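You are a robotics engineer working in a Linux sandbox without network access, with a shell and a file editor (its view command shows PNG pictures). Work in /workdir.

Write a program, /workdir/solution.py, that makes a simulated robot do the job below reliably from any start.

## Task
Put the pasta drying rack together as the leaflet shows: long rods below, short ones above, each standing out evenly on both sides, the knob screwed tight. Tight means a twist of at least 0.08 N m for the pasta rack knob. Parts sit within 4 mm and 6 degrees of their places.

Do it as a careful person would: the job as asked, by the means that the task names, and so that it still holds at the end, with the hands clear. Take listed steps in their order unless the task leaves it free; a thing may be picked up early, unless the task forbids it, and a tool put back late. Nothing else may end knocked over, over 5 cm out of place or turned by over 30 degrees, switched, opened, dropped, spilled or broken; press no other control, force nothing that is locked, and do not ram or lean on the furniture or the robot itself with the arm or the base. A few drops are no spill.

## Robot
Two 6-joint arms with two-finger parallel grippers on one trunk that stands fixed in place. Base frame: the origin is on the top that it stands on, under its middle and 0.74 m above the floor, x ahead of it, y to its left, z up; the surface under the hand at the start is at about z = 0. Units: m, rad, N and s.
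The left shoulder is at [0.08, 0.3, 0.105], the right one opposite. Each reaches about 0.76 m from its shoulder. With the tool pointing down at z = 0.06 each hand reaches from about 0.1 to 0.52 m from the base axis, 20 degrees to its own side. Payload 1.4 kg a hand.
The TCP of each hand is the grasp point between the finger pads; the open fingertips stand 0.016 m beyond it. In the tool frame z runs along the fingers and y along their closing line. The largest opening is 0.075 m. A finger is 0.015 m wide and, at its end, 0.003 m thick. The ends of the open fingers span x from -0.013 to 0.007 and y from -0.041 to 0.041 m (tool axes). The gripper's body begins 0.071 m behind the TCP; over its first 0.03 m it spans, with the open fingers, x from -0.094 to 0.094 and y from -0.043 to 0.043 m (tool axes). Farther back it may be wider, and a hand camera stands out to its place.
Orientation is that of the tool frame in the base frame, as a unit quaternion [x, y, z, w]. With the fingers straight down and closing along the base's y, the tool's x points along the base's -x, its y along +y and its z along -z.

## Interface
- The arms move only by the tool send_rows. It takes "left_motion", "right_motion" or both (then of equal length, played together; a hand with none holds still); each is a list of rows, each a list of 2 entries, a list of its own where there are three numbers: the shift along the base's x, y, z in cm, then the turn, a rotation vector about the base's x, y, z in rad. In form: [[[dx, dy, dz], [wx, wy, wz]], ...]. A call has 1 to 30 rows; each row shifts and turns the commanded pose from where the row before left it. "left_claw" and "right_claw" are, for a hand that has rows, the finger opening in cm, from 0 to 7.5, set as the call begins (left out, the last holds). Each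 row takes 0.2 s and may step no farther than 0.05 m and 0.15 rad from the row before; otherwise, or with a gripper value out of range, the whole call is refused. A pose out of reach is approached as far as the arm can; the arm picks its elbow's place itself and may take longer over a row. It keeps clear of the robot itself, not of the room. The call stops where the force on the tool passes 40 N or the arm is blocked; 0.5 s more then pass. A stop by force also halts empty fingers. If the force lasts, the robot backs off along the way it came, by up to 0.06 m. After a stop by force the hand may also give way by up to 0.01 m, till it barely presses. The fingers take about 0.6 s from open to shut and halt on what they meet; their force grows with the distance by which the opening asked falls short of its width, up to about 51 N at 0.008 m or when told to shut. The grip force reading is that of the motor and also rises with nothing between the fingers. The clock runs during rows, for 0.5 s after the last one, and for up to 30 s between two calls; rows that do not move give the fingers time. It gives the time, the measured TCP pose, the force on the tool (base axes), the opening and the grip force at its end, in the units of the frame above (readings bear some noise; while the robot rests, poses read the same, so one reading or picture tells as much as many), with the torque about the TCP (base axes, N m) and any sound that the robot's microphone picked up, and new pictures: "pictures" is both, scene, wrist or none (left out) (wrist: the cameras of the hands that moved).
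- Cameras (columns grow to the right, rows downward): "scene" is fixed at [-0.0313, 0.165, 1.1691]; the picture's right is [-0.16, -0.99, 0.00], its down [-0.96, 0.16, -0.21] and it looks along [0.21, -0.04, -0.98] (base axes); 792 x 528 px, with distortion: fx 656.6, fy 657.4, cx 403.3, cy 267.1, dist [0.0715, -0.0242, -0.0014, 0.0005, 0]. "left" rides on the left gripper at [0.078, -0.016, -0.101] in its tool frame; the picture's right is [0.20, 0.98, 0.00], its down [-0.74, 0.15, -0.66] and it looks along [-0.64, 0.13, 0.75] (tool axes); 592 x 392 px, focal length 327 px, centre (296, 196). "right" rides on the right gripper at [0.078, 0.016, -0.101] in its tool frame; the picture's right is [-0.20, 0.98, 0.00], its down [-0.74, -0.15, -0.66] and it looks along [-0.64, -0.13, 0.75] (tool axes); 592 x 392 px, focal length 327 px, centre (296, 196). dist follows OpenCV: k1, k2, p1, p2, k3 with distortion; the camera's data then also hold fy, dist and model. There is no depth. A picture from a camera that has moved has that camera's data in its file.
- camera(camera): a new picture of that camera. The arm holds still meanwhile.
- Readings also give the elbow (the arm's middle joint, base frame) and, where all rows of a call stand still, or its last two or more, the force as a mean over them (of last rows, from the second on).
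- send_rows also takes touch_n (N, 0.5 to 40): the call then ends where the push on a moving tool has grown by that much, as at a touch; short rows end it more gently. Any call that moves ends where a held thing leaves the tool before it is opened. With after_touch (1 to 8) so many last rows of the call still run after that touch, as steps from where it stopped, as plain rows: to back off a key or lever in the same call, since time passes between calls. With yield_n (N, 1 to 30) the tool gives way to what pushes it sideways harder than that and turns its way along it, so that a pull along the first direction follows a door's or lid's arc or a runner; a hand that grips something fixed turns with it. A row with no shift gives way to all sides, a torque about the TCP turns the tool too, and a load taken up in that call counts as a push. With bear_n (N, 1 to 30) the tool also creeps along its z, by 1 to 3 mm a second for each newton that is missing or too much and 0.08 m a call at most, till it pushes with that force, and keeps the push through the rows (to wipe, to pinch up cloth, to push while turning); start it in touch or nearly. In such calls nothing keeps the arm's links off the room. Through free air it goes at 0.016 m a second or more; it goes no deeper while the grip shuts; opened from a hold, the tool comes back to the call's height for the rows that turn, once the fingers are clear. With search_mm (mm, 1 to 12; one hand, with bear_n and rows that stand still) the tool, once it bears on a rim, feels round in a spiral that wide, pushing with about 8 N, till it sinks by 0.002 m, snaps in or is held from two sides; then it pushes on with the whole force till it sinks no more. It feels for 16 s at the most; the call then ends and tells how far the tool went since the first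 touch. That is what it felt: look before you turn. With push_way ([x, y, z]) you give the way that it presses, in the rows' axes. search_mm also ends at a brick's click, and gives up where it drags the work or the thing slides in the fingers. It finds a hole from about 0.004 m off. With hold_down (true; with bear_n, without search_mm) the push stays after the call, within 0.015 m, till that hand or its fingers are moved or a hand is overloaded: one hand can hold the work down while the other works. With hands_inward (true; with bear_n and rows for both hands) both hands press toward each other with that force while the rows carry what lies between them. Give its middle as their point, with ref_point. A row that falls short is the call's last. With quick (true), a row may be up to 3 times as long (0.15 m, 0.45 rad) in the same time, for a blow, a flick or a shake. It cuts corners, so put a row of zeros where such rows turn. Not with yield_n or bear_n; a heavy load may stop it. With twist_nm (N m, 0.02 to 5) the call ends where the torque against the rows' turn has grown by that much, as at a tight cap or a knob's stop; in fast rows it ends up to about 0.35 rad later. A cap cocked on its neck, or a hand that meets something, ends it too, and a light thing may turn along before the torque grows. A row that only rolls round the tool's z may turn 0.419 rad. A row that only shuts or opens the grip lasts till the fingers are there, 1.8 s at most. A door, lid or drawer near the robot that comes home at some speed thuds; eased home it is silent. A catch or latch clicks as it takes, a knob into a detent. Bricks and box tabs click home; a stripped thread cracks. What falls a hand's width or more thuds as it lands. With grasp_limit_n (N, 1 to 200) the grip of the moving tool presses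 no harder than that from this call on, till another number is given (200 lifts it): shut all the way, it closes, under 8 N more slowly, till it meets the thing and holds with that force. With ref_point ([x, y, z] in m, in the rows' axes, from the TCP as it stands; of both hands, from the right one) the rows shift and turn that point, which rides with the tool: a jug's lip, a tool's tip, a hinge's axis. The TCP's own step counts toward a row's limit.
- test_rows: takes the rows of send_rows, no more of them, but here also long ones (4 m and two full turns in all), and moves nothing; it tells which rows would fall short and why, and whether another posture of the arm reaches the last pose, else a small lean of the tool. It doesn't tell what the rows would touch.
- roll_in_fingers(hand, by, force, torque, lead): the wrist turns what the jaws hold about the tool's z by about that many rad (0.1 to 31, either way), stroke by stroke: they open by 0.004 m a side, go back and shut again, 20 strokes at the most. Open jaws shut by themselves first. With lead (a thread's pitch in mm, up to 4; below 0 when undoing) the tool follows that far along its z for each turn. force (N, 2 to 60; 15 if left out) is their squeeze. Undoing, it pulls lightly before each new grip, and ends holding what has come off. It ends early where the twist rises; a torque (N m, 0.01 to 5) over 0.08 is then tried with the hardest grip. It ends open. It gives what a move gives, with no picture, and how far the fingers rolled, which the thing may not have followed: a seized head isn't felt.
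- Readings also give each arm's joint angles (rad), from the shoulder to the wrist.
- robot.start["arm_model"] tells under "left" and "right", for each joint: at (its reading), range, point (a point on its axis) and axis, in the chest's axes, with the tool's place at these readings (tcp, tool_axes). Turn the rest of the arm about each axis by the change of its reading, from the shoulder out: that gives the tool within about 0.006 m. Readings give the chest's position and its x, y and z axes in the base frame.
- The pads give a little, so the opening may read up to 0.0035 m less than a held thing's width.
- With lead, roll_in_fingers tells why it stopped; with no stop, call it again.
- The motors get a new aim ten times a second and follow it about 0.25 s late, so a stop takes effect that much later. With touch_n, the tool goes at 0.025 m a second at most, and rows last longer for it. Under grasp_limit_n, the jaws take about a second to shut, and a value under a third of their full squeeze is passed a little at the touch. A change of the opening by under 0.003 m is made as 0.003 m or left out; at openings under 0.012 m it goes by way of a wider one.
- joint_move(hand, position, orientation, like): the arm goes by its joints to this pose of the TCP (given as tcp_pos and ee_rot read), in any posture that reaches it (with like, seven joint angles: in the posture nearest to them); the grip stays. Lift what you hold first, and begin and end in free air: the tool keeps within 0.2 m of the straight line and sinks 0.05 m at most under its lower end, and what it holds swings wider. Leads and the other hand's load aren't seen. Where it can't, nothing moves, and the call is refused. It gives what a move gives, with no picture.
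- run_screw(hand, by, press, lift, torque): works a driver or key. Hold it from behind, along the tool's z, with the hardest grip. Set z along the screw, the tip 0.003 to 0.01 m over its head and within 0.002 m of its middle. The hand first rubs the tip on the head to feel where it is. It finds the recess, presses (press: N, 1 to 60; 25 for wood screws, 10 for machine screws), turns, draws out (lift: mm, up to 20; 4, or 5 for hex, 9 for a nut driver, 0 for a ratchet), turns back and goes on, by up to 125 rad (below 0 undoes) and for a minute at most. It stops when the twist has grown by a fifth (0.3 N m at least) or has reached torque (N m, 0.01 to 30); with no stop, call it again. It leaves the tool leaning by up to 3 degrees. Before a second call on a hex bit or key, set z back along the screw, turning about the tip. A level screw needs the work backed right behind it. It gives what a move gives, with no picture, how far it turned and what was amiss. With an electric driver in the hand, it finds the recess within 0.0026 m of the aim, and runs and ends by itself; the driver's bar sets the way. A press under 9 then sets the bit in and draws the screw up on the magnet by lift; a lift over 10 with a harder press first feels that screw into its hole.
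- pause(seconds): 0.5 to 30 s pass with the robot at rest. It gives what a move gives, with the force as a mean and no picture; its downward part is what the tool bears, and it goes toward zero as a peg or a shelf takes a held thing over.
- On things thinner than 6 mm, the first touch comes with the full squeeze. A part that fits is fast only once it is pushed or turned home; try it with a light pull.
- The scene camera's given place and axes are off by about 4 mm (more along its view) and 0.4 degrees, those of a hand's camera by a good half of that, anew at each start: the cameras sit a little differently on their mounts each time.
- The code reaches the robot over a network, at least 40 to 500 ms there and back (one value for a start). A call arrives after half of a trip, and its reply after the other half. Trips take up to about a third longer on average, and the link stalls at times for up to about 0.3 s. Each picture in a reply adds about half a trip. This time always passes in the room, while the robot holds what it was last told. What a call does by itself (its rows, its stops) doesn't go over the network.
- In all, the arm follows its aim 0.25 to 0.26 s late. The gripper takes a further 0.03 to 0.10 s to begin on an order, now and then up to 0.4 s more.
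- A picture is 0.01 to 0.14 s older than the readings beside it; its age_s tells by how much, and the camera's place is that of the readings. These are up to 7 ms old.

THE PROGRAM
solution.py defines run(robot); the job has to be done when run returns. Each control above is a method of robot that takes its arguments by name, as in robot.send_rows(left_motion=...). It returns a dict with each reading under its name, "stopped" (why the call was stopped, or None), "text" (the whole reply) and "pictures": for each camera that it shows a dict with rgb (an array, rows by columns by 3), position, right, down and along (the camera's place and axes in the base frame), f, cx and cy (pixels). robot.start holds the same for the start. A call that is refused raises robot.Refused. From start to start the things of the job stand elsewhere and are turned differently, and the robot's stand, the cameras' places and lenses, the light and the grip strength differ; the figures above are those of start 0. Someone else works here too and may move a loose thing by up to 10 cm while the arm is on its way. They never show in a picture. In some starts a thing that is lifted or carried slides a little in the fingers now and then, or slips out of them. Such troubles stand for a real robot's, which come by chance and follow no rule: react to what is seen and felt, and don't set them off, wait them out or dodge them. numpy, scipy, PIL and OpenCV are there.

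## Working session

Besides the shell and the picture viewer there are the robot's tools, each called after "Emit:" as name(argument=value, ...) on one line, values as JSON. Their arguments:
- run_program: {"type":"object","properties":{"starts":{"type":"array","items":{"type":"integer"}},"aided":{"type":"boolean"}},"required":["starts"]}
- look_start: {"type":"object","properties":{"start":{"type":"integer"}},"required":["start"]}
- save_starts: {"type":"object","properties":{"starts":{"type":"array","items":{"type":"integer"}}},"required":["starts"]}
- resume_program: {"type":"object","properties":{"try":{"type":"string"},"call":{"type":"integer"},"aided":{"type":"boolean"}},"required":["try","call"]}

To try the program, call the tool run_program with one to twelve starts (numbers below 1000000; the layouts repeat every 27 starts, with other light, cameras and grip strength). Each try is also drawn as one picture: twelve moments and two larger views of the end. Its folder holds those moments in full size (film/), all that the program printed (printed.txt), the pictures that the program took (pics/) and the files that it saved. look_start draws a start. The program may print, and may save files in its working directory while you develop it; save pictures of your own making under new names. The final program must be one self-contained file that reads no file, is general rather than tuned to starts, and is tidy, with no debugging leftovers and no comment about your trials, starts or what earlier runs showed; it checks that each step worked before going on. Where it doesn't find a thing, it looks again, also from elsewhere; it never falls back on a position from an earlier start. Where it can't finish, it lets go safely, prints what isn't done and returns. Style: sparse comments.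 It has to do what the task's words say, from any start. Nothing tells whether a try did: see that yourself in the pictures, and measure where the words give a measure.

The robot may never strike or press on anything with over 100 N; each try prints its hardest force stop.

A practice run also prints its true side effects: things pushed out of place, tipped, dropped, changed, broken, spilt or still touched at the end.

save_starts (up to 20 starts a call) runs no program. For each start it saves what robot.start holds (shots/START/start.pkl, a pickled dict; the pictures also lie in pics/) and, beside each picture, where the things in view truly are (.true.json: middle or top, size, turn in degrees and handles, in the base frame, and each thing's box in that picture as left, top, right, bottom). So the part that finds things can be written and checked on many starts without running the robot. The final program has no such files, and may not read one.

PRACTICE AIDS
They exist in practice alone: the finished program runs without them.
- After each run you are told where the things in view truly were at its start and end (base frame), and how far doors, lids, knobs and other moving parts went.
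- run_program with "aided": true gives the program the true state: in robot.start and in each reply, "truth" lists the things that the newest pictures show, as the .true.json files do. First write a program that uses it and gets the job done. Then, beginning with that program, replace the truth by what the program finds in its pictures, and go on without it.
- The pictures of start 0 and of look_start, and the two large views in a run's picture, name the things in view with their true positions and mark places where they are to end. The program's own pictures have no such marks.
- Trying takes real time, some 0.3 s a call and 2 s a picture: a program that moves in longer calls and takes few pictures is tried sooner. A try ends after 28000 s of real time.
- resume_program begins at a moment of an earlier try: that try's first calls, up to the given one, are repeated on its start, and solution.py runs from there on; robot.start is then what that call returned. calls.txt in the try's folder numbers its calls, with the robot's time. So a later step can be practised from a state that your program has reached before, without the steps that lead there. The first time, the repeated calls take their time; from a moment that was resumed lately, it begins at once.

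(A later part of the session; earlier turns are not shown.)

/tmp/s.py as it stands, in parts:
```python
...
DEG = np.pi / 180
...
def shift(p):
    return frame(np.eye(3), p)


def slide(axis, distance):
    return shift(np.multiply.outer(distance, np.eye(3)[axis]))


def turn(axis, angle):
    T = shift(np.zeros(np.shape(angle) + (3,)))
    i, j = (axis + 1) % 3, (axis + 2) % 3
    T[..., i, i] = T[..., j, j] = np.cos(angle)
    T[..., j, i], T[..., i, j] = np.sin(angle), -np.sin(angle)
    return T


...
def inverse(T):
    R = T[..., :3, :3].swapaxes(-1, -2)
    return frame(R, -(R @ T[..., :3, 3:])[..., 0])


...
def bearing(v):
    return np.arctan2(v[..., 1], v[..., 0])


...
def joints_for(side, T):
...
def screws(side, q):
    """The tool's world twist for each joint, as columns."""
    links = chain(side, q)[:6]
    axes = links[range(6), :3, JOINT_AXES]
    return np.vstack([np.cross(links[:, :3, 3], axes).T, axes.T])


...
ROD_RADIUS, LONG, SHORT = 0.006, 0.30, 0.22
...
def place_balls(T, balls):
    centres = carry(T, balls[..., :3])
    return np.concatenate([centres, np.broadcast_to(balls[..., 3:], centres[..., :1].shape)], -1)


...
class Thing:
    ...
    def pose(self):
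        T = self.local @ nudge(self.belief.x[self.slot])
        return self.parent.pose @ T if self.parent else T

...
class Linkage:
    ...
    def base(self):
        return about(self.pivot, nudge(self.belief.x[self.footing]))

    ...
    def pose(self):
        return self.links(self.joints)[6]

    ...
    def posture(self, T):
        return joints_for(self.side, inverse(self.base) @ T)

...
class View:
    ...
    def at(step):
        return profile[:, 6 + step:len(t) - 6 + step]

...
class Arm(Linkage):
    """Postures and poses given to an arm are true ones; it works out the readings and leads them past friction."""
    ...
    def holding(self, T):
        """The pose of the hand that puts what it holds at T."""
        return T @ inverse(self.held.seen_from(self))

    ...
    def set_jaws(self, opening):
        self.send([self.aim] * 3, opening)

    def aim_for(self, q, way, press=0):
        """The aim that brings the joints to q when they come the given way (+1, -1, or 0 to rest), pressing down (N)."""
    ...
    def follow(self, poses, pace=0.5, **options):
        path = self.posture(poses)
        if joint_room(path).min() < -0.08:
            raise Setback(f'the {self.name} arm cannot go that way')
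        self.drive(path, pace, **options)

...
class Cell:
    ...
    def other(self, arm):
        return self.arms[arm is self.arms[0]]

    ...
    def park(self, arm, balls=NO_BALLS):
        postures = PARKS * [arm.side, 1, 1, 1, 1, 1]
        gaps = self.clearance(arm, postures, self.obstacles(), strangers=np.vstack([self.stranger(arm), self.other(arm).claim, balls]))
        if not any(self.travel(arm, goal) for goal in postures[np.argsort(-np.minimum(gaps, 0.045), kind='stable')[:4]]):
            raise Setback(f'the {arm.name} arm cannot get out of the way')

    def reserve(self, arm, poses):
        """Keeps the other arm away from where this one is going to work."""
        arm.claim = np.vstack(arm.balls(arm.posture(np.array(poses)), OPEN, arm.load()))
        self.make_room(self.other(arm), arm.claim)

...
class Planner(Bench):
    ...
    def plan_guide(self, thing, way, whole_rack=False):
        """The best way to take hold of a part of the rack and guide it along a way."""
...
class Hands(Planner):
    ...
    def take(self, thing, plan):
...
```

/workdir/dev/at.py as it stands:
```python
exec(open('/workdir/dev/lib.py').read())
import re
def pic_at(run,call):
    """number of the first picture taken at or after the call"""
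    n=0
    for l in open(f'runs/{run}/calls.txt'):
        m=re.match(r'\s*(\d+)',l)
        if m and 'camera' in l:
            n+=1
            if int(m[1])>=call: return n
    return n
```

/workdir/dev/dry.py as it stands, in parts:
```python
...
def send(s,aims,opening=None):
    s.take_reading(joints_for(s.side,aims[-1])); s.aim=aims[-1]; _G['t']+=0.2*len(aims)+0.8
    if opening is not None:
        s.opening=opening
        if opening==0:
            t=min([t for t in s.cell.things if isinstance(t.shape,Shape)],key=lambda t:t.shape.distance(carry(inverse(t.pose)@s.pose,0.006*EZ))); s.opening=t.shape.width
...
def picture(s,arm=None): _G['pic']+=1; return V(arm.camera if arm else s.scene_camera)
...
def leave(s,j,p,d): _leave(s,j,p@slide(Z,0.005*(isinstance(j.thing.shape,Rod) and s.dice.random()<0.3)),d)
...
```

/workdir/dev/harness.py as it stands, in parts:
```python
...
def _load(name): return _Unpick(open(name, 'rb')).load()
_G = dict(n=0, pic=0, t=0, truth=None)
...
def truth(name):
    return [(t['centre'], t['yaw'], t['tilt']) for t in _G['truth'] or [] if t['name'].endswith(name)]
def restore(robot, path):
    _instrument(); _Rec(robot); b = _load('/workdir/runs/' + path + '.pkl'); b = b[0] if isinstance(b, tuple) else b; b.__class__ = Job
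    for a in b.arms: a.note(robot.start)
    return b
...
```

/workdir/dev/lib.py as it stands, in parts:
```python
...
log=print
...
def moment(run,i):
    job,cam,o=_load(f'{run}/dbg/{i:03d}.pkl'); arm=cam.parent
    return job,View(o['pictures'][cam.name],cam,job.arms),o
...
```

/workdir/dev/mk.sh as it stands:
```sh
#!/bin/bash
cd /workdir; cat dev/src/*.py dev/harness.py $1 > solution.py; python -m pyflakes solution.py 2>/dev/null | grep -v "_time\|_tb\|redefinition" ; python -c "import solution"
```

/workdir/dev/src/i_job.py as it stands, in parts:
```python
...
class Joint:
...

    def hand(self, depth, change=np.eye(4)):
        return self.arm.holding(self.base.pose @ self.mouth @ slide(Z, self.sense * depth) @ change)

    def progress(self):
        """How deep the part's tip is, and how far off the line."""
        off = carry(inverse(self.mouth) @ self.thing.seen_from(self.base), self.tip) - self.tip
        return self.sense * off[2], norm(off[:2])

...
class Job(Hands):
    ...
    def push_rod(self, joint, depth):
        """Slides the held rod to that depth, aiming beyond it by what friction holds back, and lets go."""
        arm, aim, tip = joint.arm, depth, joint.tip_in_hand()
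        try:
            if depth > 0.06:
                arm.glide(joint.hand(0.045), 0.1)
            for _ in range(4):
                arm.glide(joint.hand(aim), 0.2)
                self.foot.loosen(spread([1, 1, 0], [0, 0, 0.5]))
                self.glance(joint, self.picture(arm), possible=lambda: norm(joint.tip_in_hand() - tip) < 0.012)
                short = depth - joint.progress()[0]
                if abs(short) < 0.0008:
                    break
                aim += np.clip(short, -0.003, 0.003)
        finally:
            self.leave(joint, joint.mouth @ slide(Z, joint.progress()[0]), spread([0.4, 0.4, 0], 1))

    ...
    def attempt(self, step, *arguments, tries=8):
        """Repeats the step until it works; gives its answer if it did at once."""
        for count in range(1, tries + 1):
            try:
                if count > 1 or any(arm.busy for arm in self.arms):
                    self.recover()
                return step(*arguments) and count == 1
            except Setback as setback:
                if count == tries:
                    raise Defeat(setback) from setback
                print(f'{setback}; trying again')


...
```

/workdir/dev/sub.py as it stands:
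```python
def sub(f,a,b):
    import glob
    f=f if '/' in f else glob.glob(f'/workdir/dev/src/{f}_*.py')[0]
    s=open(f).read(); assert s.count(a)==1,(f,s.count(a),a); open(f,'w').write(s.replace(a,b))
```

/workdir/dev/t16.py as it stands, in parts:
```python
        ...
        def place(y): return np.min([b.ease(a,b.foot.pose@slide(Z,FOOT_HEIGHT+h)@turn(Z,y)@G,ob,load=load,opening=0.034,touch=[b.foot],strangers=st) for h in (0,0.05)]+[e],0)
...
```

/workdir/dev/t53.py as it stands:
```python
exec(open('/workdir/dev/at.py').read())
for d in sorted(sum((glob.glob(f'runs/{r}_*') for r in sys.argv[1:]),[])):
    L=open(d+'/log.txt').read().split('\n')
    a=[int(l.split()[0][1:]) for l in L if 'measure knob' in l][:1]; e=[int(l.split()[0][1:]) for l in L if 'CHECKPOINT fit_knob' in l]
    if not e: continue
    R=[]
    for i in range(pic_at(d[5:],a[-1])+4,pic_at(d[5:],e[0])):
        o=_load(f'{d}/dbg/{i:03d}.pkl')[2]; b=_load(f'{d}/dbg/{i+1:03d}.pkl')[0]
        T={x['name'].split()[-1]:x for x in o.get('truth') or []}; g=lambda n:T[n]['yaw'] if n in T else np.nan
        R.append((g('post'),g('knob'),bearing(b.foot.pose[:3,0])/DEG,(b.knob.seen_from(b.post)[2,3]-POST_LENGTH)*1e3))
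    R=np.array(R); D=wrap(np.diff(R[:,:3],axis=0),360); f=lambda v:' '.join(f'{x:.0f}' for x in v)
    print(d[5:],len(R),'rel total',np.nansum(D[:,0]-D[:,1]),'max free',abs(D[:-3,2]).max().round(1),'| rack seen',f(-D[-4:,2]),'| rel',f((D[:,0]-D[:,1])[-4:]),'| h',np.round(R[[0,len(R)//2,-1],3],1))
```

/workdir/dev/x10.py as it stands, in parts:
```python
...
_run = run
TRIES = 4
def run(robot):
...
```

```bash
cd /workdir && python - <<'E'
exec(open('dev/sub.py').read())
sub('i','self.leave(joint, joint.mouth @ slide(Z, joint.progress()[0]),','self.leave(joint, joint.place(joint.progress()[0]),')
sub('i','''    def hand(self, depth, change=np.eye(4)):
        return self.arm.holding(self.base.pose @ self.mouth @ slide(Z, self.sense * depth) @ change)
''','''    def place(self, depth):
        return self.mouth @ slide(Z, self.sense * depth)

    def hand(self, depth, change=np.eye(4)):
        return self.arm.holding(self.base.pose @ self.place(depth) @ change)
''')
E
(TRIES=4 timeout 550 python dev/dry.py 10 11 12 2>&1 | tail -5) & (TRIES=4 timeout 550 python dev/dry.py 20 21 22 2>&1 | tail -5); wait; python dev/t53.py 032
```

```text
10 pR86 lL67 <p 0cm 75> lL70 <p 0cm 25> lL71 <p 3cm 50> lL66 !!the long rod does not get even @['att', 'fit_rod']!! sR79 sR57 <p 6cm 25> sL52 kR32 LAY kL36 orbit90l | sim 1182 pics 194 cpu 86
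11 <f 0cm 25> pR59 lL85 lL71 <p 0cm 50> lL77 <p 0cm 50> lL77 sR76 sR72 sR25 kR39 LAY kL21 orbit90l | sim 1048 pics 168 cpu 92
12 <f 0cm 50> pR66 lL67 lL81 lL55 <p 0cm 50> lL68 sL78 sR51 <p 0cm 25> sL72 kL36 orbit104l | sim 892 pics 142 cpu 48
20 pR76 <p 0cm 50> lL77 lL77 <p 3cm 25> lL62 <p 0cm 50> lL52 sR73 sR57 <p 0cm 25> sR57 kR66 LAY kL16 orbit104l | sim 988 pics 171 cpu 111
21 <f 0cm 25> pR39 lL67 <p 0cm 25> lL65 lL86 lL58 sR79 sR33 <p 3cm 50> sR41 kR16 LAY kL32 orbit104r | sim 977 pics 157 cpu 73
22 pR46 LAY pL37 kR33 LAY lR55 lL59 <p 0cm 25> lL74 lL67 sR57 <p 0cm 50> sR72 sR72 kR20 orbit104r | sim 1158 pics 179 cpu 112
032_start53 22 rel total 2044.0 max free 0.4 | rack seen 0 0 23 103 | rel 104 105 79 0 | h [ 5.8  2.6 -0. ]
032_start54 25 rel total 2051.0 max free 0.4 | rack seen 0 -0 17 89 | rel 89 90 73 0 | h [ 5.9  3.  -0.1]
032_start57 25 rel total 2051.0 max free 0.3 | rack seen 0 -0 14 89 | rel 90 89 74 1 | h [ 5.9  3.1 -0. ]
032_start59 22 rel total 2054.0 max free 0.5 | rack seen -0 0 10 93 | rel 105 102 99 0 | h [5.8 2.8 0. ]
032_start60 23 rel total 2050.0 max free 0.5 | rack seen -0 3 103 92 | rel 104 100 0 0 | h [ 5.7  2.7 -0. ]
032_start61 22 rel total 2051.0 max free 0.5 | rack seen 0 -0 33 93 | rel 103 104 73 0 | h [ 5.9  2.5 -0.1]
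032_start63 22 rel total 2036.0 max free 0.4 | rack seen -0 0 44 103 | rel 98 104 59 0 | h [5.8 2.8 0.1]
032_start64 22 rel total 2040.0 max free 0.6 | rack seen 0 -0 18 103 | rel 104 104 84 -1 | h [5.8 2.8 0.2]
032_start65 27 rel total 2052.0 max free 0.8 | rack seen 1 -39 36 89 | rel 77 0 0 1 | h [5.9 2.9 0. ]
032_start70 22 rel total 2042.0 max free 0.7 | rack seen -0 -0 91 70 | rel 110 103 47 0 | h [5.8 2.8 0.1]
032_start72 22 rel total 2046.0 max free 0.6 | rack seen 0 -0 44 103 | rel 107 103 58 1 | h [ 5.9  2.8 -0.3]
032_start76 22 rel total 2038.0 max free 0.6 | rack seen 0 -0 44 105 | rel 106 104 60 0 | h [ 5.7  2.6 -0.1]
```

```bash
cd /workdir && cat dev/t53.py; python - <<'E'
exec(open('/workdir/dev/lib.py').read())
b,v,o=moment('runs/032_start53',150); print({k:(v if k not in('pictures','truth') else '..') for k,v in o.items()})
E
grep -n "CHECKPOINT fit_knob" runs/032_start5[34]/log.txt; tail -3 runs/032_start53/calls.txt | cut -c1-300
```

```text
exec(open('/workdir/dev/at.py').read())
for d in sorted(sum((glob.glob(f'runs/{r}_*') for r in sys.argv[1:]),[])):
    L=open(d+'/log.txt').read().split('\n')
    a=[int(l.split()[0][1:]) for l in L if 'measure knob' in l][:1]; e=[int(l.split()[0][1:]) for l in L if 'CHECKPOINT fit_knob' in l]
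    if not e: continue
    R=[]
    for i in range(pic_at(d[5:],a[-1])+4,pic_at(d[5:],e[0])):
        o=_load(f'{d}/dbg/{i:03d}.pkl')[2]; b=_load(f'{d}/dbg/{i+1:03d}.pkl')[0]
        T={x['name'].split()[-1]:x for x in o.get('truth') or []}; g=lambda n:T[n]['yaw'] if n in T else np.nan
        R.append((g('post'),g('knob'),bearing(b.foot.pose[:3,0])/DEG,(b.knob.seen_from(b.post)[2,3]-POST_LENGTH)*1e3))
    R=np.array(R); D=wrap(np.diff(R[:,:3],axis=0),360); f=lambda v:' '.join(f'{x:.0f}' for x in v)
    print(d[5:],len(R),'rel total',np.nansum(D[:,0]-D[:,1]),'max free',abs(D[:-3,2]).max().round(1),'| rack seen',f(-D[-4:,2]),'| rel',f((D[:,0]-D[:,1])[-4:]),'| h',np.round(R[[0,len(R)//2,-1],3],1))
{'stopped': None, 'text': 'taken', 'taken': '', 'truth': '..', 'pictures': '..'}
runs/032_start53/log.txt:858:[529 1386s] CHECKPOINT fit_knob
runs/032_start54/log.txt:934:[551 1421s] CHECKPOINT fit_knob
627 1695.5 s camera
628 1700.4 s send_rows
629 1705.9 s send_rows
```

```bash
cd /workdir && cat > dev/t67.py <<'E'
exec(open('/workdir/dev/at.py').read())
for d in sorted(sum((glob.glob(f'runs/{r}_*') for r in sys.argv[1:]),[])):
    L=open(d+'/log.txt').read().split('\n')
    e=[int(l.split()[0][1:]) for l in L if 'CHECKPOINT fit_knob' in l]
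    W=[]
    for i in range(pic_at(d[5:],e[0])-9,pic_at(d[5:],e[0])):
        b,cam,o=_load(f'{d}/dbg/{i:03d}.pkl'); a=cam.parent
        lag=joints_for(a.side,a.aim)-a.read
        w=np.linalg.solve(screws(a.side,a.read).T,lag*Arm.STIFFNESS); p=b.knob.pose[:3,3]
        W.append((w[3:]-np.cross(p,w[:3]))[2])
    print(d[5:],np.round(W-np.median(W[:6]),2))
E
python dev/t67.py 032
```

```text
032_start53 [-0.84 -0.58  1.89  0.01 -0.01  1.82  0.9   0.67  0.16]
032_start54 [ 0.09 -0.06 -0.36  0.66  0.06 -0.07 -0.33 -0.74 -0.99]
032_start57 [ 0.   -0.75 -0.   -0.11  1.09  0.76  0.6   0.18 -0.46]
032_start59 [ 1.66 -0.57  0.71  0.08 -0.19 -0.08 -0.38  0.59  1.5 ]
032_start60 [ 0.37 -0.18  1.81 -0.43  0.16 -0.16 -2.13  0.38  1.09]
032_start61 [-0.41 -0.22 -0.17  1.29  1.19  0.17  0.22  0.07  0.55]
032_start63 [-1.05  0.26 -0.26 -1.33  0.74  1.61 -0.03 -0.79 -1.28]
032_start64 [-0.31 -0.2   0.42  0.2  -0.82  0.21  0.02 -0.77 -1.93]
032_start65 [-0.24  0.82  0.54 -0.96  0.24 -0.74 -1.15 -1.53 -1.93]
032_start70 [-0.31  1.22  0.03 -0.62  0.59 -0.03 -0.66 -1.39  0.23]
032_start72 [ 1.49 -0.54  2.1   0.34 -1.15 -0.34 -0.23  0.58 -0.65]
032_start76 [ 0.65  0.17 -0.11 -0.74 -0.4   0.11  0.87  1.31  0.12]
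```

```bash
cd /workdir && cat > dev/x20.py <<'E'
def run(robot):
    b = restore(robot, '032_start53/ck_stand_clear'); knob = b.knob
    plans = [b.plan_guide(knob, knob.pose @ turn(Z, np.linspace(half, -half, 31) * DEG)) for half in (30, 20)]
    plan = max(plans, key=lambda p: p.score); arm = plan.arm
    stroke = inverse(plan.way[15]) @ plan.way @ plan.hold
    b.reserve(arm, plan.way[::3] @ plan.hold)
    b.park(b.other(arm), place_balls(b.foot.pose, np.array([[0, 0, z, LONG / 2] for z in (0.08, 0.16, 0.22)])))
    b.take(knob, plan); arm.set_jaws(0.05)
    H = shift(knob.pose[:3, 3]) @ turn(Z, bearing(knob.pose[:3, 0])) @ stroke
    arm.follow(H[15::-1], 1)
    for shut in (0, 1, 0, 1, 0, 1, 0, 1):
        arm.set_jaws(0 if shut else 0.05)
        Q = arm.posture(H[::2]); aims = [arm.aim_for(q, np.clip((q - p) / 0.002, -1, 1), 3) for p, q in zip(Q, Q[1:])]
        out = []
        for part in (aims[:6], aims[6:10], aims[10:]):
            arm.send(part + [part[-1]] * 6); o = _G['last']; n = arm.name
            f, t = np.array(o[n + '_contact_force']), np.array(o[n + '_torque'])
            out.append((t + np.cross(arm.pose[:3, 3] - knob.pose[:3, 3], f))[2])
        print('shut' if shut else 'open', np.round(out, 2), f)
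        arm.set_jaws(0.05); b.picture(arm); print('     ', truth('post'), truth('knob'))
        arm.follow(H[::-1], 1)
E
dev/mk.sh dev/x20.py
```

```text
(no output)
```

Emit:
resume_program(try="032_start53", call=629, aided=true)

```text
start 53: the program ran to its end; ended at 1840 s after 66 calls; force stops 0; side effects: none; picture: runs/033_start53/film.png
truly, at the start (base frame, m): pasta rack foot middle [0.375, 0.159, 0.015], turned -101.0 degrees; pasta rack post middle [0.437, -0.094, 0.017], turned -122.0 degrees; long drying rod middle [0.176, 0.491, 0.018], turned -113.0 degrees; long drying rod middle [0.219, 0.473, 0.018], turned -113.0 degrees; long drying rod middle [0.261, 0.455, 0.018], turned -113.0 degrees; long drying rod middle [0.303, 0.436, 0.018], turned -113.0 degrees; short drying rod middle [0.243, -0.092, 0.018], turned -84.0 degrees; short drying rod middle [0.289, -0.087, 0.018], turned -84.0 degrees; short drying rod middle [0.335, -0.083, 0.018], turned -84.0 degrees; pasta rack knob middle [0.081, -0.114, 0.016], turned 64.0 degrees; long rod rest middle [0.24, 0.464, 0.009], turned -113.0 degrees; short rod rest middle [0.289, -0.087, 0.009], turned -84.0 degrees
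truly, at the end (base frame, m): pasta rack foot middle [0.396, 0.158, 0.015], turned 61.0 degrees; pasta rack post middle [0.396, 0.158, 0.144], turned -120.0 degrees; long drying rod middle [0.397, 0.158, 0.166], turned -164.0 degrees; long drying rod middle [0.398, 0.157, 0.139], turned -29.0 degrees; long drying rod middle [0.397, 0.157, 0.112], turned -73.0 degrees; long drying rod middle [0.396, 0.157, 0.085], turned 62.0 degrees; short drying rod middle [0.397, 0.157, 0.22], turned -74.0 degrees; short drying rod middle [0.398, 0.157, 0.247], turned -29.0 degrees; short drying rod middle [0.396, 0.158, 0.193], turned 62.0 degrees; pasta rack knob middle [0.396, 0.158, 0.281], turned -36.0 degrees; pasta rack leaflet middle [0.628, 0.347, 0.133], turned -84.0 degrees; short rod rest middle [0.289, -0.087, 0.009], turned -83.0 degrees; long rod rest middle [0.238, 0.465, 0.009], turned -113.0 degrees
open [-0.02  0.02  0.04] [ 0.2  0.1 -0.8]
      [([0.382, 0.159, 0.144], 24.0, 0)] [([0.382, 0.159, 0.281], 109.0, 0)]
shut [0.31 0.28 0.29] [-1.2 -0.3  0.8]
      [([0.386, 0.164, 0.144], -13.0, 0)] [([0.386, 0.164, 0.281], 72.0, 0)]
open [0.04 0.03 0.01] [-1.  -0.2 -1.7]
      [([0.386, 0.164, 0.144], -13.0, 0)] [([0.386, 0.164, 0.281], 72.0, 0)]
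shut [0.23 0.21 0.33] [-0.8  0.   0.6]
      [([0.39, 0.16, 0.144], -45.0, 0)] [([0.39, 0.16, 0.281], 39.0, 0)]
open [0.02 0.03 0.04] [-1.1 -0.8 -1.1]
      [([0.39, 0.16, 0.144], -45.0, 0)] [([0.39, 0.16, 0.281], 39.0, 0)]
shut [0.27 0.27 0.29] [-0.6 -0.5  1.1]
      [([0.394, 0.16, 0.144], -83.0, 0)] [([0.394, 0.16, 0.281], 2.0, 0)]
open [0.01 0.04 0.05] [-1.  -0.3 -1.1]
      [([0.394, 0.16, 0.144], -83.0, 0)] [([0.394, 0.16, 0.281], 2.0, 0)]
shut [0.36 0.24 0.3 ] [-0.8  0.   0.2]
      [([0.396, 0.158, 0.144], -120.0, 0)] [([0.396, 0.158, 0.281], -36.0, 0)]
```

```bash
cd /workdir && python - <<'E'
exec(open('dev/sub.py').read())
sub('i','''            except Setback as setback:
                if count == tries:''','''            except (Setback, ValueError, cv2.error) as setback:
                if count == tries:''')
E
sed -i 's/^TRIES = 4/TRIES = 8/' dev/x10.py && dev/mk.sh dev/x10.py && rm -rf runs/010_*/dbg runs/011_*/dbg runs/027_*/dbg; df -h . | tail -1
```

```text
/dev/vda        252G   26G   56G  32% /
```

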